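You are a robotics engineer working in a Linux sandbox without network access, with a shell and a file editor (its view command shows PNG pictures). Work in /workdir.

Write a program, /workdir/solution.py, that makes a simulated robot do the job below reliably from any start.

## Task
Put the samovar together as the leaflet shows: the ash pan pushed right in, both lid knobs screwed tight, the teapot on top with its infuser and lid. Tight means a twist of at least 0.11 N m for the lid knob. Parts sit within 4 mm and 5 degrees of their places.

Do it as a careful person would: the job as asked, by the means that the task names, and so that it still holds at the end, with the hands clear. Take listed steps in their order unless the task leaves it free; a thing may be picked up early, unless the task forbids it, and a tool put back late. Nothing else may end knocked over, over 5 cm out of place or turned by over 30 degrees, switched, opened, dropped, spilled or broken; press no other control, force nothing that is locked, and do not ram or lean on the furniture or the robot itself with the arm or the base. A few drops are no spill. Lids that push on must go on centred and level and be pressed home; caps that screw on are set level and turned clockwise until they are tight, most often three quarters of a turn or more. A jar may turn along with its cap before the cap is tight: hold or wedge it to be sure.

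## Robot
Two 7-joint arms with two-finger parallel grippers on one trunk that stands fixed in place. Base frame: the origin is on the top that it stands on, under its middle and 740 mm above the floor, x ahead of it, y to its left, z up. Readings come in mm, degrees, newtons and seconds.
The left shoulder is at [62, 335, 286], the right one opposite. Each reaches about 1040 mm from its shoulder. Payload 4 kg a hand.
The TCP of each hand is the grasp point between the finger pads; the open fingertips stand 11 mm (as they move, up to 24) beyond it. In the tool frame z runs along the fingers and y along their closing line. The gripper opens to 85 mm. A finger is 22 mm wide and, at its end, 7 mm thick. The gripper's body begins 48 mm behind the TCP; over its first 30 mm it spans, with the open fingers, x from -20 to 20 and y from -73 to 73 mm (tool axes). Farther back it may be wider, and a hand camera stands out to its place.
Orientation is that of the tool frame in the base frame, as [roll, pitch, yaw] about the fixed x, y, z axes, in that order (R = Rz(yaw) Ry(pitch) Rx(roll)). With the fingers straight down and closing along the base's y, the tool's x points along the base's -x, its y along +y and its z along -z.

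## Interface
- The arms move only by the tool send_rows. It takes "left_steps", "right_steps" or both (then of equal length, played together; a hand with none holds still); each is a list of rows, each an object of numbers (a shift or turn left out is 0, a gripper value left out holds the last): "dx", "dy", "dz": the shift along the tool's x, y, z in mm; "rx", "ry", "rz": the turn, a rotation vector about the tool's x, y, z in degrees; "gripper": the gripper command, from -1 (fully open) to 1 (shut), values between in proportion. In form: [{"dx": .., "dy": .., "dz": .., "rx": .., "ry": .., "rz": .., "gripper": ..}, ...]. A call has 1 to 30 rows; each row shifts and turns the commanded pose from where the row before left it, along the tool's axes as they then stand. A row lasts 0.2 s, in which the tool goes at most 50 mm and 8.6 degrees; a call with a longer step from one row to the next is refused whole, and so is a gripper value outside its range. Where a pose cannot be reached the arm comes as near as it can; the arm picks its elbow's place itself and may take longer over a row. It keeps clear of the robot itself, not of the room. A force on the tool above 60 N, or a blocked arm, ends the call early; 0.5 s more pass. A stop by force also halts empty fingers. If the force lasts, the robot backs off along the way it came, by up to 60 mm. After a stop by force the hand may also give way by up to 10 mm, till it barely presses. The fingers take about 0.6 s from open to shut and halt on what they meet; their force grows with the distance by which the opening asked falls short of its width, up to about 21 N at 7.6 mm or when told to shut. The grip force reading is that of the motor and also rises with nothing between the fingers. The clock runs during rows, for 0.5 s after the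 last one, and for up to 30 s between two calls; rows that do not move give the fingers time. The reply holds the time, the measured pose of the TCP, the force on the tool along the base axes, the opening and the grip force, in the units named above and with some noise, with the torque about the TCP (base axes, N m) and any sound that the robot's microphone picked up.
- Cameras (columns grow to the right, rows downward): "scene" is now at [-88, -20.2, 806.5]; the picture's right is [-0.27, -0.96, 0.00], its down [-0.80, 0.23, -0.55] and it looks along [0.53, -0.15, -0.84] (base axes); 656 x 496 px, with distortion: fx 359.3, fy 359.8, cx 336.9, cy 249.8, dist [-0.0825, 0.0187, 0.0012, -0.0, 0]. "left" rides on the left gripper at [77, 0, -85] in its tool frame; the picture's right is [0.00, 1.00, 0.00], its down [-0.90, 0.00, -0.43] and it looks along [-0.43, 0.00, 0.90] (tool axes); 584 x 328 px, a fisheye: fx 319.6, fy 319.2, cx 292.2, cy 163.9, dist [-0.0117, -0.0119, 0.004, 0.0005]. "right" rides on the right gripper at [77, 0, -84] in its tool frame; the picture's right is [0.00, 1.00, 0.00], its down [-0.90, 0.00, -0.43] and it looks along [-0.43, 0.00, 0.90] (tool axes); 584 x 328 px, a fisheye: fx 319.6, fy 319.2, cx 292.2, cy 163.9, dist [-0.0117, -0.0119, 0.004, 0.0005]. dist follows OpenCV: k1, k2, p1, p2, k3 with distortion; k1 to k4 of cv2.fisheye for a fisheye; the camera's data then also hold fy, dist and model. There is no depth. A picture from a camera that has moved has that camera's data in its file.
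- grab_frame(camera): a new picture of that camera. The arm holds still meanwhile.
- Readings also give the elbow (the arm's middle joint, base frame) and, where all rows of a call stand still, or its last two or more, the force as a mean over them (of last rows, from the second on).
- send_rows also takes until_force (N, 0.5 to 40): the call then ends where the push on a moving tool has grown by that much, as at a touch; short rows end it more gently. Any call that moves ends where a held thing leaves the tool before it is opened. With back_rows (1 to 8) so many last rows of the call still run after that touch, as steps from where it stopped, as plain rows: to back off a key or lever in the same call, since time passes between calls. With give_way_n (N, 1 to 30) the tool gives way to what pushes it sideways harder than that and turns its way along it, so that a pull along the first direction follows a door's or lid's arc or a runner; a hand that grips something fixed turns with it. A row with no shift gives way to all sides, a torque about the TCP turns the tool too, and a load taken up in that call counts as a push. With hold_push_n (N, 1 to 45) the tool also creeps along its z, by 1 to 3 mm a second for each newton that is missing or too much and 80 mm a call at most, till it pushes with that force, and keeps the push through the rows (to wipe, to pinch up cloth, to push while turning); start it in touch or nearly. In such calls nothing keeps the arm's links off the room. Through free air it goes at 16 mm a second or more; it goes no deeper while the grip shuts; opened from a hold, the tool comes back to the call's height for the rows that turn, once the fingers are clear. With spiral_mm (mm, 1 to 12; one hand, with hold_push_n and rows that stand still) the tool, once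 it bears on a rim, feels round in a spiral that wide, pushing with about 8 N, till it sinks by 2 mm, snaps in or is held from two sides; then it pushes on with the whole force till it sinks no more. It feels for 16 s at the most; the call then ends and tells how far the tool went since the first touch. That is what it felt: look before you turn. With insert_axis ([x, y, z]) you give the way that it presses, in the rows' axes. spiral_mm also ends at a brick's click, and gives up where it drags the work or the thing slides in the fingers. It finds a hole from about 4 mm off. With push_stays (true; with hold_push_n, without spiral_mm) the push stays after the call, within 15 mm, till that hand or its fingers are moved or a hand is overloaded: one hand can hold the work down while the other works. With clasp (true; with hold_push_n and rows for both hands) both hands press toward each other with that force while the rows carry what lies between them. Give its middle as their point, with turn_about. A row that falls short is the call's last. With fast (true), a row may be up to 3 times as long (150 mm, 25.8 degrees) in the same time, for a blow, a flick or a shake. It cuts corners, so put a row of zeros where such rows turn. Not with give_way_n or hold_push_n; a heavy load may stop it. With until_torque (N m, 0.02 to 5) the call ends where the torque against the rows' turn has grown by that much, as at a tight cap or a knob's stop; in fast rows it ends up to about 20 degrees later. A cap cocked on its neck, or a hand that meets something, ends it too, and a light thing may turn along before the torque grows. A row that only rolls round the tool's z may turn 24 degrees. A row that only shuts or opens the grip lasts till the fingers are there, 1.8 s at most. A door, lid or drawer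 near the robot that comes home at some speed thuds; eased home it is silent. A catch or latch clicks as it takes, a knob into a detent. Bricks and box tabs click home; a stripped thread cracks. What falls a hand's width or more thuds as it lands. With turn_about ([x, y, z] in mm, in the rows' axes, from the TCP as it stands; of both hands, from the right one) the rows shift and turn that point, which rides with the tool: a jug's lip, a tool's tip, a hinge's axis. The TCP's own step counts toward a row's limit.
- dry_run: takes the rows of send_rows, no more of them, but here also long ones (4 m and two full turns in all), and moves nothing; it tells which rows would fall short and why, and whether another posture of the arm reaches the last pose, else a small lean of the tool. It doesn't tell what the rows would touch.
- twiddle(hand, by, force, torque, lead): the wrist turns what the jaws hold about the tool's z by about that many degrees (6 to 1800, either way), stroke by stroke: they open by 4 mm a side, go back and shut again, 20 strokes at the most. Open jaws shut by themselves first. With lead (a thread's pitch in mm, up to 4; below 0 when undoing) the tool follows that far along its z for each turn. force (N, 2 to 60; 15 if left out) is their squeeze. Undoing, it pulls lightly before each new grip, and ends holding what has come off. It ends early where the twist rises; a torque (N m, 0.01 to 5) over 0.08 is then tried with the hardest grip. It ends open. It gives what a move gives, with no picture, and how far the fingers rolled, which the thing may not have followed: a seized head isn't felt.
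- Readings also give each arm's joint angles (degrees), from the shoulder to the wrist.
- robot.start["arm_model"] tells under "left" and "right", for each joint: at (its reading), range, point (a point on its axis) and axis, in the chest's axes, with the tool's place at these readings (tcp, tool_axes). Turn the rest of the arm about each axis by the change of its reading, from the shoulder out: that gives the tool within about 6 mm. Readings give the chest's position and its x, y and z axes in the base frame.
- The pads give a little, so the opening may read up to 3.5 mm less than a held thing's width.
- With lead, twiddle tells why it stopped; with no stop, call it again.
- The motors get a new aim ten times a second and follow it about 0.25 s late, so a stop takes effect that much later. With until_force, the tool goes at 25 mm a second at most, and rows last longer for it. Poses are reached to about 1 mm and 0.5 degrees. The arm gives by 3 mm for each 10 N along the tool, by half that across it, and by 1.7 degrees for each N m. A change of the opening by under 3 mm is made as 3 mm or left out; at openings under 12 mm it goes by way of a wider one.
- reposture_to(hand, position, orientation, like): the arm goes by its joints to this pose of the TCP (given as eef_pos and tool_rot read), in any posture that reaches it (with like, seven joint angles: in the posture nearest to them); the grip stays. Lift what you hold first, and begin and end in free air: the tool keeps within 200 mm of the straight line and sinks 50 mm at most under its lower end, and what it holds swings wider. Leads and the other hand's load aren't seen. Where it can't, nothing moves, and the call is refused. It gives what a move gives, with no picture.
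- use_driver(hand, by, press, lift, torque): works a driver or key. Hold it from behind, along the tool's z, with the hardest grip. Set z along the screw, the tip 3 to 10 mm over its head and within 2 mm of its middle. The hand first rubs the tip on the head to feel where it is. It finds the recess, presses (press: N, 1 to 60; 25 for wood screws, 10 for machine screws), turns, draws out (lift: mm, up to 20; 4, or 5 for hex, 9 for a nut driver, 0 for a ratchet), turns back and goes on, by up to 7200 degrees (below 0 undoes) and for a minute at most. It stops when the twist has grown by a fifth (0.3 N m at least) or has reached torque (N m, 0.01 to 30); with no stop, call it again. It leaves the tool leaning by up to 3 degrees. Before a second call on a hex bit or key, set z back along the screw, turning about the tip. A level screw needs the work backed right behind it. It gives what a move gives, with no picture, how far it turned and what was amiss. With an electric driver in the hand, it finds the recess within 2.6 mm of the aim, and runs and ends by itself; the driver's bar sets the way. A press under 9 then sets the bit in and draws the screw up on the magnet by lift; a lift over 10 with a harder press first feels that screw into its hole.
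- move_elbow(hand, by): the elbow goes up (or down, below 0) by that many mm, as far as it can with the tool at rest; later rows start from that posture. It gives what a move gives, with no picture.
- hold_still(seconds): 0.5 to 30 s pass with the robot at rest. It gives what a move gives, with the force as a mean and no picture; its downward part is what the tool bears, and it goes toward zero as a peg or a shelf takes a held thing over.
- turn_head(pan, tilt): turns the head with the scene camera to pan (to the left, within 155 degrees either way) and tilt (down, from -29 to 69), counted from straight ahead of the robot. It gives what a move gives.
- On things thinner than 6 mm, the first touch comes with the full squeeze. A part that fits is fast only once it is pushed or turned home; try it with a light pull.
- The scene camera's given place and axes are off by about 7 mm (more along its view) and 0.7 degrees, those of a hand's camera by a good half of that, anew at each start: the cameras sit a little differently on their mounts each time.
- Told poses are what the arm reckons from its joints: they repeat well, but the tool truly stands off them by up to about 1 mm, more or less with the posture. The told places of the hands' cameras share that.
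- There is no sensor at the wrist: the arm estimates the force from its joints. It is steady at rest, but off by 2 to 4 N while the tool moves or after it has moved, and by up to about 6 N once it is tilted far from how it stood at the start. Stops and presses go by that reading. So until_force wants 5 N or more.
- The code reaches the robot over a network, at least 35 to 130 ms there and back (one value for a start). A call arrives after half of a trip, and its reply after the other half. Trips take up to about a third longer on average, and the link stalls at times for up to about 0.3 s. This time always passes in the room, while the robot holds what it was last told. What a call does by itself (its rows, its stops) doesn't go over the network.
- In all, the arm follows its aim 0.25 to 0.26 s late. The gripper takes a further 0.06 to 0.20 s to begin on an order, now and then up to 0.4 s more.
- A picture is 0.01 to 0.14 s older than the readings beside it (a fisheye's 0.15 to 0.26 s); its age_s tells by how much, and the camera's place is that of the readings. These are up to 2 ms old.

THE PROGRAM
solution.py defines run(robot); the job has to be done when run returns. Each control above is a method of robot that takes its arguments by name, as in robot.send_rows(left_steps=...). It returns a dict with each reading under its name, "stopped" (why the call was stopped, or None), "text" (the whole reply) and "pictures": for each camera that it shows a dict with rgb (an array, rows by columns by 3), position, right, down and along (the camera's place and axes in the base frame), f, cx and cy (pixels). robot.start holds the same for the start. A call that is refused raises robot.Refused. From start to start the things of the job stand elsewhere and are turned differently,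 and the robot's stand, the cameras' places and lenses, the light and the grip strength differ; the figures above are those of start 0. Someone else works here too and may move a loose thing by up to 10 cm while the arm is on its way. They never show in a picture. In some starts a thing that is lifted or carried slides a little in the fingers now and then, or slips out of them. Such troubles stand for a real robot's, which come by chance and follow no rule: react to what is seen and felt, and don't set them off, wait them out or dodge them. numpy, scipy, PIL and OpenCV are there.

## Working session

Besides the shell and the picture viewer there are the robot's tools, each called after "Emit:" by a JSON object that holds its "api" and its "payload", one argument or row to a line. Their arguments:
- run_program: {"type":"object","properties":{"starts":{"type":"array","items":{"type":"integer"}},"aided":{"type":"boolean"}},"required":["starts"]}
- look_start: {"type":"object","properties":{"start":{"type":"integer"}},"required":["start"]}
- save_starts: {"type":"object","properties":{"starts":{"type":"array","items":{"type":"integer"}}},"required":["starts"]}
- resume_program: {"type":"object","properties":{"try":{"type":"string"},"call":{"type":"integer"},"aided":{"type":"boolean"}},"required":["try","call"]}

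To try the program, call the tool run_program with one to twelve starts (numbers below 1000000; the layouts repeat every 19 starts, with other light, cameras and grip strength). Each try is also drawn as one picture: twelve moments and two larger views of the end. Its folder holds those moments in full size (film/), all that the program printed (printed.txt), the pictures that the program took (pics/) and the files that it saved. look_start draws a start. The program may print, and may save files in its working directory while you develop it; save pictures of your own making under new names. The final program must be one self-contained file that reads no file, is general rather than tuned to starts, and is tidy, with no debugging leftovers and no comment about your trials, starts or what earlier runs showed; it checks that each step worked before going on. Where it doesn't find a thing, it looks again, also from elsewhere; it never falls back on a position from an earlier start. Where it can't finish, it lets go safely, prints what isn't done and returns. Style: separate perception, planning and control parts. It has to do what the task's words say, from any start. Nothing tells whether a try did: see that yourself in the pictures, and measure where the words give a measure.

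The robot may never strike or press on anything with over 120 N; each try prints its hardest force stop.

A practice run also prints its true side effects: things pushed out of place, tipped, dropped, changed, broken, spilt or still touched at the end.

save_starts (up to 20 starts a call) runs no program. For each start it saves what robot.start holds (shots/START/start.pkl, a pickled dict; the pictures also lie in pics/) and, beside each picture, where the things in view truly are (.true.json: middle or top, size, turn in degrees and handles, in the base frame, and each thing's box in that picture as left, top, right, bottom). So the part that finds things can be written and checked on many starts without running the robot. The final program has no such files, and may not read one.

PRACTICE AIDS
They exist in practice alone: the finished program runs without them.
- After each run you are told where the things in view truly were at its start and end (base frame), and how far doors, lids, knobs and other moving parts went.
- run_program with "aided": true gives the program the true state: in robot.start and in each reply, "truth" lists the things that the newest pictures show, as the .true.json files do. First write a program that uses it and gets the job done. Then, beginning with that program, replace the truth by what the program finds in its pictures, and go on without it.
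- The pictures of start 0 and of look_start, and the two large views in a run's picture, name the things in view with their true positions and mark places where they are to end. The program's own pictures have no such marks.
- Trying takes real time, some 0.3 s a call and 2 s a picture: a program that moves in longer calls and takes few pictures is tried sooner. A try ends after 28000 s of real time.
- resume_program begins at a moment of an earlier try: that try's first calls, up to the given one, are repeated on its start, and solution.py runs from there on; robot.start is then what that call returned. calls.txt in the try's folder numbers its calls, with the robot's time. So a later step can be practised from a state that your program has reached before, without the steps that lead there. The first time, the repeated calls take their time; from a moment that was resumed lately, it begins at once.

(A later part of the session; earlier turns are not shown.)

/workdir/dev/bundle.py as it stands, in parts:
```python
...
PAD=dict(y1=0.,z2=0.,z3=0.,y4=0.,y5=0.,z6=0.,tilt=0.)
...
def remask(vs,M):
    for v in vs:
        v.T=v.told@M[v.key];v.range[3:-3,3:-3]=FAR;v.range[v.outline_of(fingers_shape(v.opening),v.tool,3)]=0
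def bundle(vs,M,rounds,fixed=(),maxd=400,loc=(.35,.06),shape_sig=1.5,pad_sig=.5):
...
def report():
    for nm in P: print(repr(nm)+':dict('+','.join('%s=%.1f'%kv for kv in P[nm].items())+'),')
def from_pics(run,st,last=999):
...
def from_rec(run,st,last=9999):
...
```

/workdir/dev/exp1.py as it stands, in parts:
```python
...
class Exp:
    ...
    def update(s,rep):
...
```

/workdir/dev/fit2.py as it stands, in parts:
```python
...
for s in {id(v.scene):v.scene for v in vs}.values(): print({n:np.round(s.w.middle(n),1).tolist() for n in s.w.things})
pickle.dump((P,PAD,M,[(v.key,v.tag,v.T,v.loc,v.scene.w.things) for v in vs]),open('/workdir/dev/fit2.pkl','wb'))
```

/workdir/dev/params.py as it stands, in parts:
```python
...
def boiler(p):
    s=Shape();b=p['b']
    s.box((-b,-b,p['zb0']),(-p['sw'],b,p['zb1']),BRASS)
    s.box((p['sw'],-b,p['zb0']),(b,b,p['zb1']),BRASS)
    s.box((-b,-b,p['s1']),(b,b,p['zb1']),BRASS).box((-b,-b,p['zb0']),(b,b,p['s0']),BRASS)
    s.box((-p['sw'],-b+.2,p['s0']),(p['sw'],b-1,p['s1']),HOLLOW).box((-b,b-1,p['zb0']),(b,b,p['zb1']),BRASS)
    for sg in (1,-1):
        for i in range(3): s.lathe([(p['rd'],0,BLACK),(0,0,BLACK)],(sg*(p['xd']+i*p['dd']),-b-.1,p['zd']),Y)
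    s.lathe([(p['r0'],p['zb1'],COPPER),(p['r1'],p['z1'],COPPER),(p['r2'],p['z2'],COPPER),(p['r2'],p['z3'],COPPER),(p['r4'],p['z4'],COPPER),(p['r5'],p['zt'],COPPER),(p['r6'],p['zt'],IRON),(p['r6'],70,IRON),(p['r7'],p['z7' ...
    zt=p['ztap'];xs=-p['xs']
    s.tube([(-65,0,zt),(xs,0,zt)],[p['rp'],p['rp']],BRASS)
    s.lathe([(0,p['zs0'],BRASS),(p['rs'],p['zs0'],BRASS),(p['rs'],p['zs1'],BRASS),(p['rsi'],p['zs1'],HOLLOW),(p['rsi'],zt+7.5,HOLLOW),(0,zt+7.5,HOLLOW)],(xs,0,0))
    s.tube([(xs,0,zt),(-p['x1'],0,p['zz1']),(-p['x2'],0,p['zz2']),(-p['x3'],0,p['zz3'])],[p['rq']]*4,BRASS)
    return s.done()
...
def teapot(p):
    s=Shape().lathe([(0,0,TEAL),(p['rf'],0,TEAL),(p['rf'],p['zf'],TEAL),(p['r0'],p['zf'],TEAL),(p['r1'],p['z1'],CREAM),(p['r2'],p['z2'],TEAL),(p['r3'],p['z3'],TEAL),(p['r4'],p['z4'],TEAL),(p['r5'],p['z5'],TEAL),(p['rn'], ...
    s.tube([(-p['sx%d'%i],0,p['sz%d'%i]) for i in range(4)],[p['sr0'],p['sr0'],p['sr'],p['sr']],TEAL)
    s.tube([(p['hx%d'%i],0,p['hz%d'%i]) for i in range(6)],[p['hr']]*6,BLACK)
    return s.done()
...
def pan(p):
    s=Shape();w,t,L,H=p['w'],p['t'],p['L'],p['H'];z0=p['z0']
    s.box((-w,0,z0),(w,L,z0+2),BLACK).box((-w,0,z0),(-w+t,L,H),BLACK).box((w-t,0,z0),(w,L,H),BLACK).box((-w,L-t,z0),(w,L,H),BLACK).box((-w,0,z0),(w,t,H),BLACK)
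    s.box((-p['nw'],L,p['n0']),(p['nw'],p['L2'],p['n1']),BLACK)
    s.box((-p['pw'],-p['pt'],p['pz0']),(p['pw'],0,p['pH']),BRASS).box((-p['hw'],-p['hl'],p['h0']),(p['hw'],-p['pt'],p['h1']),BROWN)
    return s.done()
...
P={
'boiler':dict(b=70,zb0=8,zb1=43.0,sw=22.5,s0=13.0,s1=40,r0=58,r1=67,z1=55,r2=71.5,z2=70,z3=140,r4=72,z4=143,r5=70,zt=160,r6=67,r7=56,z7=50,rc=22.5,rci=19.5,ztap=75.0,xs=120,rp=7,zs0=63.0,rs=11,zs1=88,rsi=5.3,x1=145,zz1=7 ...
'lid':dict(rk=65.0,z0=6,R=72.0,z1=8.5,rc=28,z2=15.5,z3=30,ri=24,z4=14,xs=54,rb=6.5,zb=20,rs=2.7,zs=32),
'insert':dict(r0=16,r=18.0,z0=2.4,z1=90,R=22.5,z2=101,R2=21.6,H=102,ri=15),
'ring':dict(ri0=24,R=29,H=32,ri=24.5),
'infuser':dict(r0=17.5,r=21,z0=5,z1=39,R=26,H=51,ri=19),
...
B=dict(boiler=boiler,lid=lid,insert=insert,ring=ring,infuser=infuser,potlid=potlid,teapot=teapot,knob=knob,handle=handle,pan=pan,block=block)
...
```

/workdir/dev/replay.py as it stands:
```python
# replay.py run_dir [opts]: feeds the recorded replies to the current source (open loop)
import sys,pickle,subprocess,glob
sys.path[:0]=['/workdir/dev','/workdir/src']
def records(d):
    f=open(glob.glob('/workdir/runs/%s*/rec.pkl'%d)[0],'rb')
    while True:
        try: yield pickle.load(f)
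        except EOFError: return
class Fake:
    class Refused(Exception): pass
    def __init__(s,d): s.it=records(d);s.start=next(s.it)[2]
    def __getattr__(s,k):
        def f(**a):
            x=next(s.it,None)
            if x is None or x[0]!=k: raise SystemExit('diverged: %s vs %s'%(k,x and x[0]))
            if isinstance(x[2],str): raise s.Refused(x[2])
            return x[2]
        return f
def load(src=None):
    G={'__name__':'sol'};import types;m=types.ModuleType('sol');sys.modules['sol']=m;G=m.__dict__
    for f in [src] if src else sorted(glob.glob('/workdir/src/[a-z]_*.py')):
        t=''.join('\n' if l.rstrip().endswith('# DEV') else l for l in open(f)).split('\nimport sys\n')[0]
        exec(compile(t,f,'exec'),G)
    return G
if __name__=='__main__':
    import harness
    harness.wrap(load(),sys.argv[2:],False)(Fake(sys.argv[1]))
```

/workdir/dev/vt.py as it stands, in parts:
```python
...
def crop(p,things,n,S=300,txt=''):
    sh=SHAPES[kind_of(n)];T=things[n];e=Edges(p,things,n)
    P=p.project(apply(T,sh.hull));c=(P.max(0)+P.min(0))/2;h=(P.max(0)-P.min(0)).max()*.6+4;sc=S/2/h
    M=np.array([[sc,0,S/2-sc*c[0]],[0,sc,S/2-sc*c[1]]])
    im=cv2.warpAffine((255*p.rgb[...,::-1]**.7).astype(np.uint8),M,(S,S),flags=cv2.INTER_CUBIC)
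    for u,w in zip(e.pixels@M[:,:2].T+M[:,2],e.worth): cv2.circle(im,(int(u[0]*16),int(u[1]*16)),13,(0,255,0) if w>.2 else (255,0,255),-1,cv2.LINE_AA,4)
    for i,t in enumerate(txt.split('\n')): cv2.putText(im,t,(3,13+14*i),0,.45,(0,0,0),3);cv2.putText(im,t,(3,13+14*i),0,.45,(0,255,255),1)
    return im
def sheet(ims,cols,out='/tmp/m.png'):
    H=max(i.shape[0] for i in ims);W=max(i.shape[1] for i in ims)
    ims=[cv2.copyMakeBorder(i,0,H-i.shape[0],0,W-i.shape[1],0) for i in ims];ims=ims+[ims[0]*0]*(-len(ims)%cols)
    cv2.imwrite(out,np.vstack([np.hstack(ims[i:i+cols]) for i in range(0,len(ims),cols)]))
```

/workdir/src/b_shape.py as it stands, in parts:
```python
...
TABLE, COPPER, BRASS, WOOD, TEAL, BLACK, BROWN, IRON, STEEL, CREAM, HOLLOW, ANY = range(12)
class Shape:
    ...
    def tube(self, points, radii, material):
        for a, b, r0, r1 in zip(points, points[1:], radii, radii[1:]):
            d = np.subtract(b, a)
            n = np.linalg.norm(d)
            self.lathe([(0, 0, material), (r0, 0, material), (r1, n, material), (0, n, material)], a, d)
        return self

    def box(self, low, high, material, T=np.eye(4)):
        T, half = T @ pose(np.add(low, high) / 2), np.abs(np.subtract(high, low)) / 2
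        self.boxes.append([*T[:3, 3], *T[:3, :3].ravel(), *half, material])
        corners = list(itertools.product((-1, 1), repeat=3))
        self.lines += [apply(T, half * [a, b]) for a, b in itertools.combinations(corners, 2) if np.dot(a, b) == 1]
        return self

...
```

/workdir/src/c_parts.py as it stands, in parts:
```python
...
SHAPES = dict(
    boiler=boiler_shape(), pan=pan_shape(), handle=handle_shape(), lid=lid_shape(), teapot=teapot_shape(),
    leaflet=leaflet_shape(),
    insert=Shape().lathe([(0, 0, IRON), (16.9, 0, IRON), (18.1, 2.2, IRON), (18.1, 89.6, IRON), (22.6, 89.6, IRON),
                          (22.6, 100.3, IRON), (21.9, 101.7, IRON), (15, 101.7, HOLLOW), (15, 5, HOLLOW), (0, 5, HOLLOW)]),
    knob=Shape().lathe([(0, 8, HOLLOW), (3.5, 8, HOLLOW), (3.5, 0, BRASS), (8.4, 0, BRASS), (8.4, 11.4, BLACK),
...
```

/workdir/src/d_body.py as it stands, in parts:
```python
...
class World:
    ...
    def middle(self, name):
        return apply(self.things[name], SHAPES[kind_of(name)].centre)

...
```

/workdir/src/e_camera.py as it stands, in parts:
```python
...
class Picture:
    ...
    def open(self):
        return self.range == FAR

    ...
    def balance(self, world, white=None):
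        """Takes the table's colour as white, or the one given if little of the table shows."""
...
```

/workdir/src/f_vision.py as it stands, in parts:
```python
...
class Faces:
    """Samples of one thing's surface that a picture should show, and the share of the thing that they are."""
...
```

View /tmp/m.png

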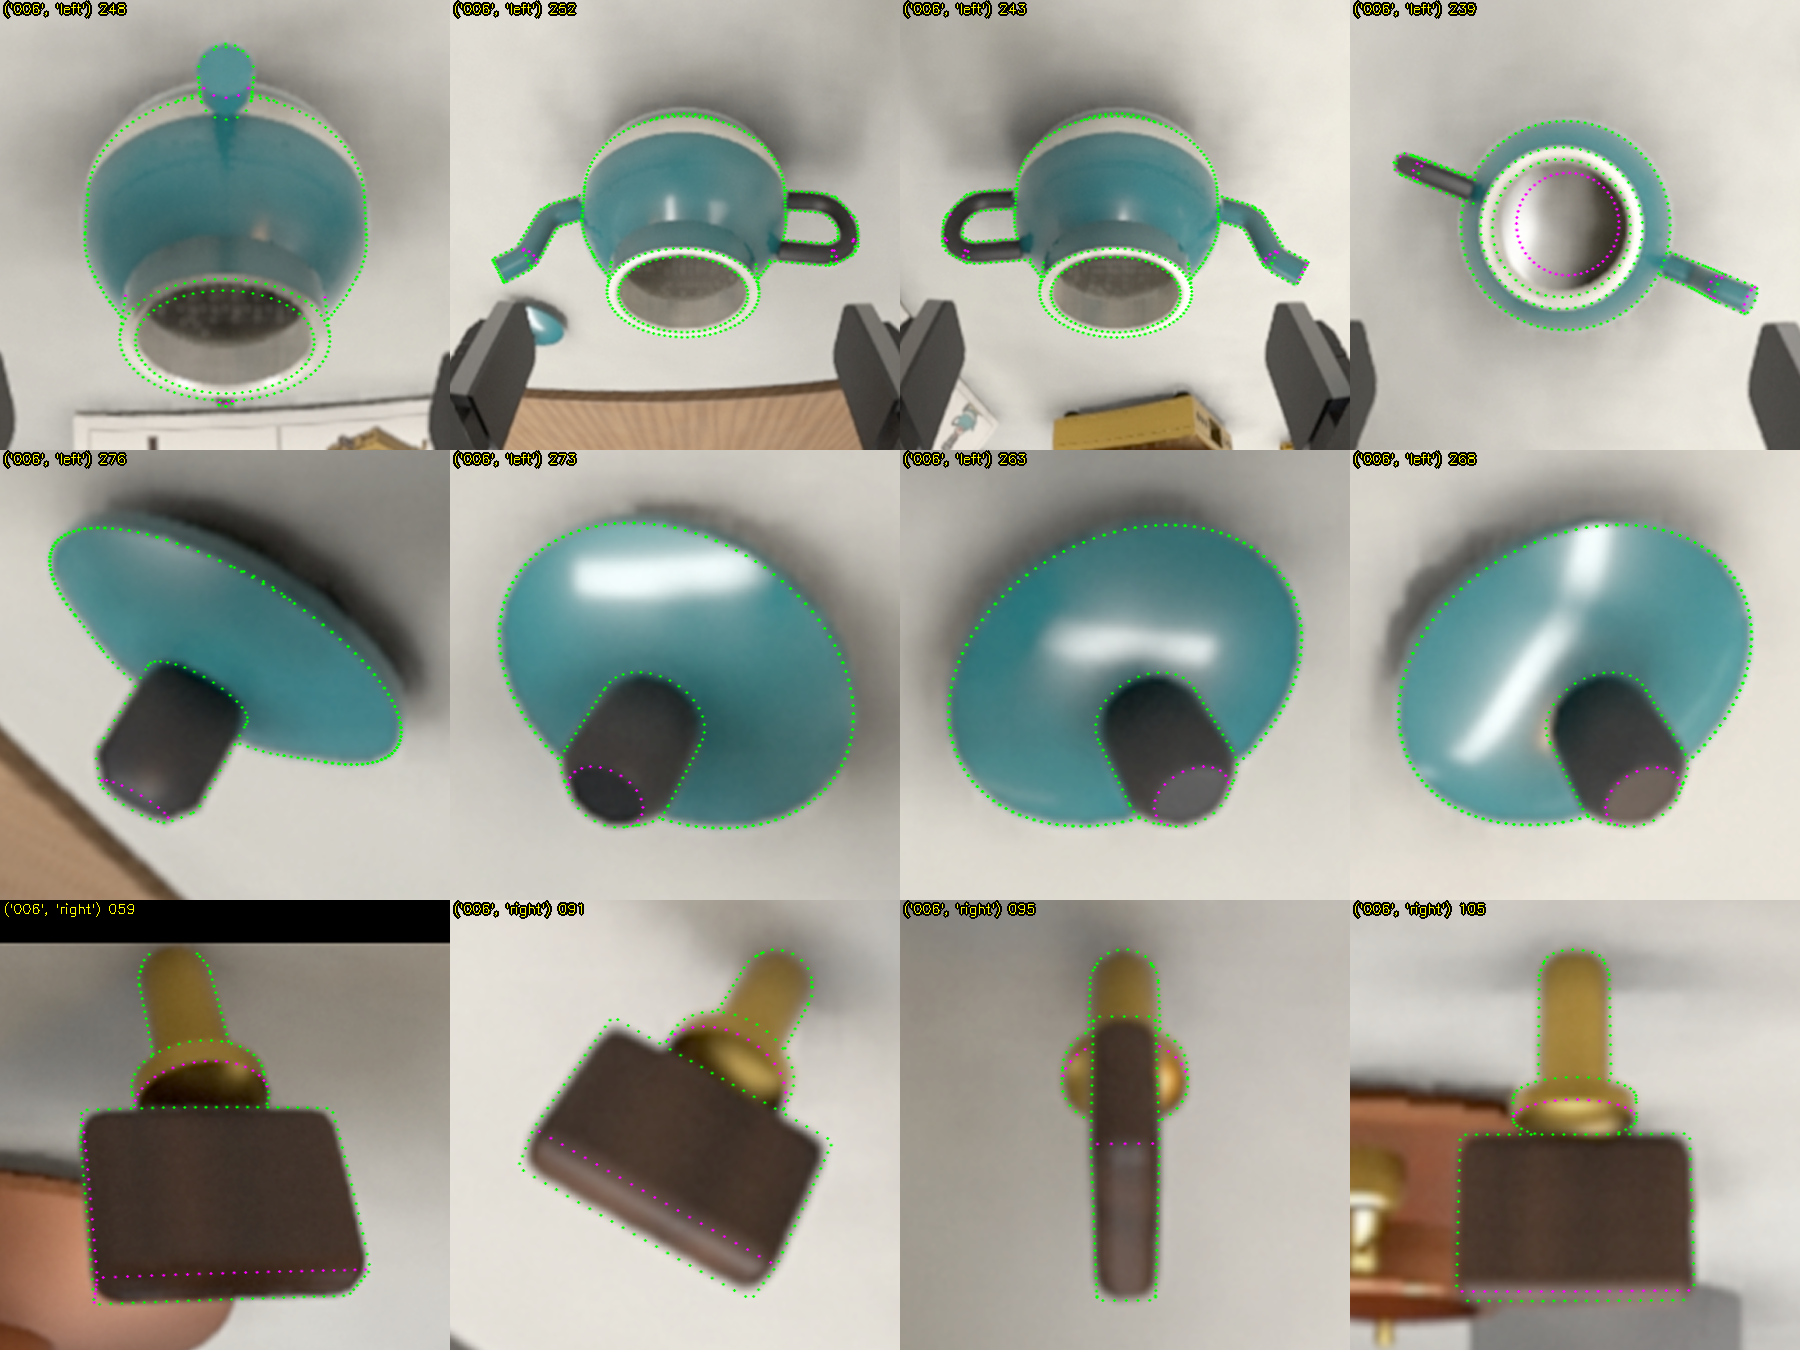

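View /tmp/m2.png

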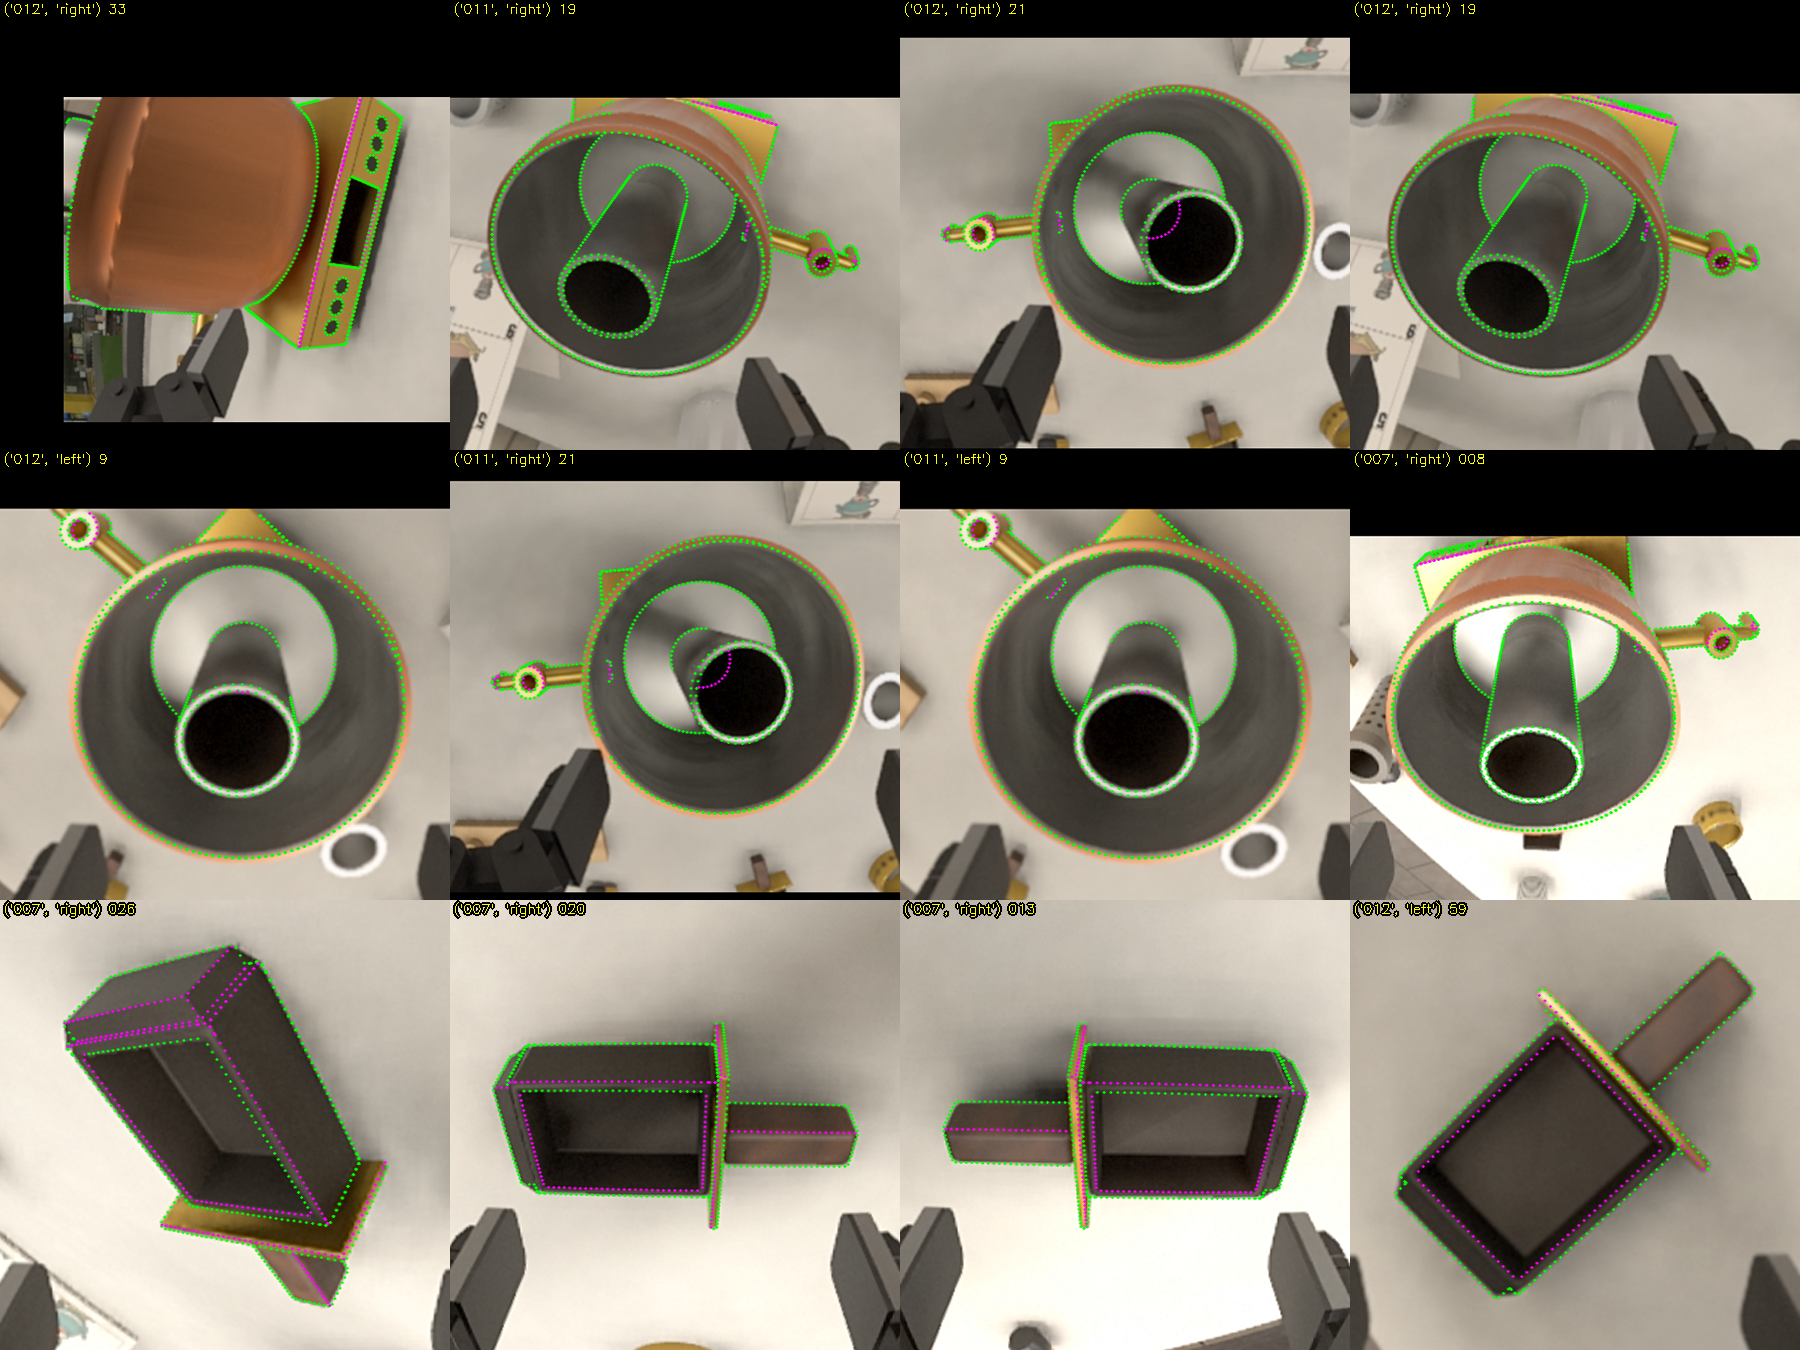

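```bash
cd /workdir/dev && python3 - <<'E'
s=open('params.py').read()
s=s.replace("s.box((-w,0,z0),(w,L,z0+2),BLACK).box((-w,0,z0),(-w+t,L,H),BLACK).box((w-t,0,z0),(w,L,H),BLACK).box((-w,L-t,z0),(w,L,H),BLACK).box((-w,0,z0),(w,t,H),BLACK)","s.box((-w,0,z0),(w,L,z0+2),BLACK).box((-w,0,z0),(-w+t,L,H),BLACK).box((w-t,0,z0),(w,L,H),BLACK).box((-w,L-p['t1'],z0),(w,L,H),BLACK).box((-w,0,z0),(w,p['t2'],H),BLACK)")
s=s.replace("(p['r0'],p['zf'],TEAL),(p['r1'],p['z1'],CREAM)","(p['r0'],p['zf'],TEAL),(p['ra'],p['za'],TEAL),(p['r1'],p['z1'],CREAM)")
s=s.replace("s.tube([(-65,0,zt),(xs,0,zt)]","s.tube([(-69,0,zt),(xs,0,zt)]")
s+='''P.update(pickle.load(open('/workdir/dev/fit2.pkl','rb'))[0])
P['boiler'].update(r5=71,r6=68,r4=72.9,r0=55,rsi=5.5)
P['potlid'].update(r0=18,z0=6,z1=7.8)
P['pan'].update(t=3.5,t1=4,t2=4,H=21.7,pz0=0,pt=2)
P['teapot'].update(rf=23.5,zf=5,r0=30,ra=37,za=14,r1=40,z1=22,r2=40.3,z2=31,r3=39,z3=40,sx0=39,sx1=58,sx2=64,sx3=73,hx1=52.5,hx2=61.5,hx3=64.5,hx4=59)
'''
open('params.py','w').write(s)
E
cat > fit3.py <<'E'
from bundle import *
_,PAD2,M,L=pickle.load(open('/workdir/dev/fit2.pkl','rb'));PAD.update(PAD2)
for k in P: SHAPES[k]=B[k](P[k])
vs=from_rec('012',4)+from_rec('011',4,28)+from_pics('006',17)+from_pics('007',9,80)
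for v,(key,tag,T,loc,th) in zip(vs,L):
    v.scene.w.things.update({k:T for k,T in th.items() if k!='teapot'});v.loc=loc;v.balance(v.scene.w)
remask(vs,M)
bundle(vs,M,(4,3),shape_sig=0,pad_sig=.3)
bundle(vs,M,(2.5,2.5,2,2,2),fixed={('knob','ri'),('lid','rs'),('teapot','ri'),('pan','z0'),('pan','pz0'),('potlid','r0'),('potlid','z0'),('teapot','za'),('teapot','z3'),('teapot','z4'),('teapot','z5')},shape_sig=1.)
report()
for s in {id(v.scene):v.scene for v in vs}.values(): print({n:np.round(s.w.middle(n),1).tolist() for n in s.w.things})
pickle.dump((P,PAD,M,[(v.key,v.tag,v.T,v.loc,v.scene.w.things) for v in vs]),open('/workdir/dev/fit3.pkl','wb'))
def best(nm,n):
    c=[(np.linalg.norm(v.scene.w.middle(nm)-v.eye)+300*(1-Faces(v,v.scene.w.things,nm).share),i) for i,v in enumerate(vs) if nm in v.scene.w.things]
    return [crop(vs[i],vs[i].scene.w.things,nm,450,'%s %s'%(vs[i].key,vs[i].tag)) for d,i in sorted(c)[:n]]
b=best('boiler',8)
sheet(best('teapot',4)+[b[0],b[2],b[4],b[7]]+best('lid',2)+best('infuser',2),4)
E
python3 fit3.py | tail -28
```

```text
2.5 {'boiler': '0.40/0.75', 'pad': '0.14/0.83', 'infuser': '0.50/0.70', 'block': '0.45/0.70', 'handle': '0.47/0.67', 'pan': '0.42/0.67', 'insert': '0.28/0.80', 'ring': '0.39/0.72', 'lid': '0.40/0.67', 'potlid': '0.35/0.75', 'teapot': '0.50/0.57'}
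2 {'boiler': '0.39/0.75', 'pad': '0.14/0.83', 'infuser': '0.49/0.70', 'block': '0.45/0.70', 'handle': '0.46/0.67', 'pan': '0.42/0.67', 'insert': '0.27/0.80', 'ring': '0.39/0.72', 'lid': '0.39/0.67', 'potlid': '0.36/0.75', 'teapot': '0.47/0.63'}
2 {'boiler': '0.39/0.75', 'pad': '0.14/0.83', 'infuser': '0.49/0.70', 'block': '0.45/0.70', 'handle': '0.46/0.67', 'pan': '0.42/0.67', 'insert': '0.27/0.80', 'ring': '0.39/0.72', 'lid': '0.39/0.67', 'potlid': '0.36/0.75', 'teapot': '0.52/0.69'}
2 {'boiler': '0.39/0.75', 'pad': '0.14/0.83', 'infuser': '0.49/0.70', 'block': '0.45/0.70', 'handle': '0.46/0.67', 'pan': '0.42/0.67', 'insert': '0.27/0.80', 'ring': '0.39/0.72', 'lid': '0.39/0.67', 'potlid': '0.36/0.75', 'teapot': '0.51/0.71'}
('006', 'left') [ 1.19 -1.21  2.72 -0.46 -0.04 -0.31]
('006', 'right') [-0.5  -1.16 -1.15 -0.28 -0.23  0.12]
('007', 'left') [ 1.22  2.26  7.56  0.19  0.36 -0.08]
('007', 'right') [ 3.79 -1.36 -2.8  -0.25 -0.16 -0.54]
('011', 'left') [-2.9   1.88 -2.22 -0.05  0.14 -0.04]
('011', 'right') [-0.88  1.22  0.96 -0.1   0.36 -0.17]
('012', 'left') [-2.68  1.87 -2.17 -0.05  0.03 -0.03]
('012', 'right') [-0.96  1.31  0.94 -0.03  0.41 -0.17]
view rms [0.38 0.36 0.4  0.05 0.05 0.05] pad {'y1': 0.12, 'z2': 0.13, 'z3': 0.15, 'y4': 0.81, 'y5': -0.25, 'z6': 0.28, 'tilt': 0.05}
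'boiler':dict(b=69.8,zb0=10.5,zb1=45.7,sw=23.1,s0=14.6,s1=38.8,r0=50.3,r1=66.0,z1=54.3,r2=72.6,z2=72.6,z3=139.1,r4=72.9,z4=138.8,r5=71.2,zt=160.1,r6=68.0,r7=56.1,z7=54.6,rc=22.3,rci=20.1,ztap=72.2,xs=120.0,rp=6.9,zs0=59.7,rs=10.7,zs1=86.0,rsi=6.1,x1=146.5,zz1=71.7,x2=150.3,zz2=66.4,x3=152.1,zz3=50.3,rq=4.9,rd=4.8,xd=34.2,dd=11.9,zd=25.8),
'lid':dict(rk=64.6,z0=5.9,R=72.2,z1=8.8,rc=27.7,z2=15.4,z3=29.8,ri=24.1,z4=14.3,xs=55.2,rb=7.0,zb=19.9,rs=2.7,zs=31.4),
'insert':dict(r0=16.5,r=18.1,z0=2.8,z1=90.0,R=22.5,z2=100.4,R2=21.2,H=102.0,ri=15.0),
'ring':dict(ri0=24.4,R=28.8,H=31.8,ri=25.1),
'infuser':dict(r0=17.3,r=21.0,z0=5.8,z1=39.1,R=25.7,H=50.4,ri=19.0),
'potlid':dict(r0=18.0,z0=6.0,R=26.1,z1=6.6,r2=17.2,z2=11.1,rk=7.4,z3=12.8,z4=26.3,rt=5.0,H=29.3),
'teapot':dict(rf=24.1,zf=5.4,r0=33.2,r1=41.5,z1=22.7,r2=41.3,z2=32.3,r3=39.7,z3=40.0,r4=36.4,z4=47.5,r5=29.5,z5=55.6,rn=25.8,z6=59.0,H=70.7,ri=22.0,sx0=39.4,sz0=24.3,sx1=55.4,sz1=31.9,sx2=60.7,sz2=54.0,sx3=70.0,sz3=61.1,sr0=5.0,sr=5.1,hx0=27.2,hz0=48.2,hx1=55.0,hz1=51.8,hx2=64.4,hz2=47.4,hx3=67.6,hz3=35.0,hx4=61.6,hz4=22.6,hx5=35.1,hz5=20.2,hr=4.1,ra=36.8,za=14.0),
'knob':dict(ri=3.5,rb=8.4,z0=11.4,r0=8.4,R=10.8,z1=14.6,z2=28.4,rt=8.1,H=32.8),
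'handle':dict(r0=4.1,r=4.8,z0=1.9,z1=19.7,R=8.1,z2=22.7,t=3.6,w=14.6,z3=25.9,H=46.0),
'pan':dict(w=22.1,t=2.1,L=57.1,H=20.3,z0=0.3,pw=29.0,pt=1.8,pz0=-0.0,pH=27.8,hw=6.7,hl=41.4,h0=8.4,h1=21.7,nw=19.4,L2=62.6,n0=1.5,n1=19.1,t1=2.7,t2=3.2),
'block':dict(H=14.9,R=9.8,ri=5.6,x=56.1),
{'mast': [-48.6, 0.0, 363.4], 'head': [-110.0, 0.0, 800.0], 'boiler': [325.5, 201.9, 95.3], 'pan': [580.6, 89.3, 13.9], 'handle': [218.2, -16.0, 23.0], 'insert': [514.3, -49.7, 51.0], 'lid': [138.0, -122.0, 15.7], 'ring': [714.1, 192.3, 15.9], 'teapot': [638.0, 441.1, 35.3], 'infuser': [503.4, 315.2, 25.2], 'potlid': [812.0, 306.0, 14.6], 'block': [348.1, -13.7, 15.0]}
{'mast': [-48.6, 0.0, 363.4], 'head': [-110.0, 0.0, 800.0], 'boiler': [325.5, 202.2, 95.3], 'pan': [579.8, 89.1, 13.9], 'handle': [220.0, -15.0, 23.0], 'insert': [514.1, -50.2, 51.0], 'lid': [138.0, -122.0, 15.7], 'ring': [713.9, 191.9, 15.9], 'teapot': [638.0, 441.1, 35.3], 'infuser': [503.6, 315.6, 25.2], 'potlid': [812.0, 306.0, 14.6], 'block': [348.7, -14.9, 15.0]}
{'mast': [-48.6, 0.0, 363.4], 'head': [-110.0, 0.0, 800.0], 'boiler': [360.0, 243.2, 95.3], 'pan': [582.7, 160.2, 13.9], 'handle': [219.9, -175.5, 23.0], 'insert': [146.8, 195.9, 51.0], 'lid': [163.4, -67.6, 15.7], 'ring': [462.3, 84.3, 15.9], 'teapot': [610.0, 511.9, 35.3], 'infuser': [684.7, 305.4, 25.2], 'potlid': [778.9, 510.4, 14.6], 'block': [334.8, -99.5, 15.0]}
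{'mast': [-48.6, 0.0, 363.4], 'head': [-110.0, 0.0, 800.0], 'boiler': [305.4, 41.9, 95.3], 'pan': [541.5, 54.1, 13.9], 'handle': [230.0, -86.0, 23.0], 'insert': [412.9, -109.6, 51.0], 'lid': [73.4, -160.7, 15.7], 'ring': [518.3, 260.3, 15.9], 'teapot': [724.6, 272.9, 35.3], 'infuser': [695.8, 69.7, 25.2], 'potlid': [826.1, 177.3, 14.6], 'block': [337.4, -213.3, 15.0]}
```

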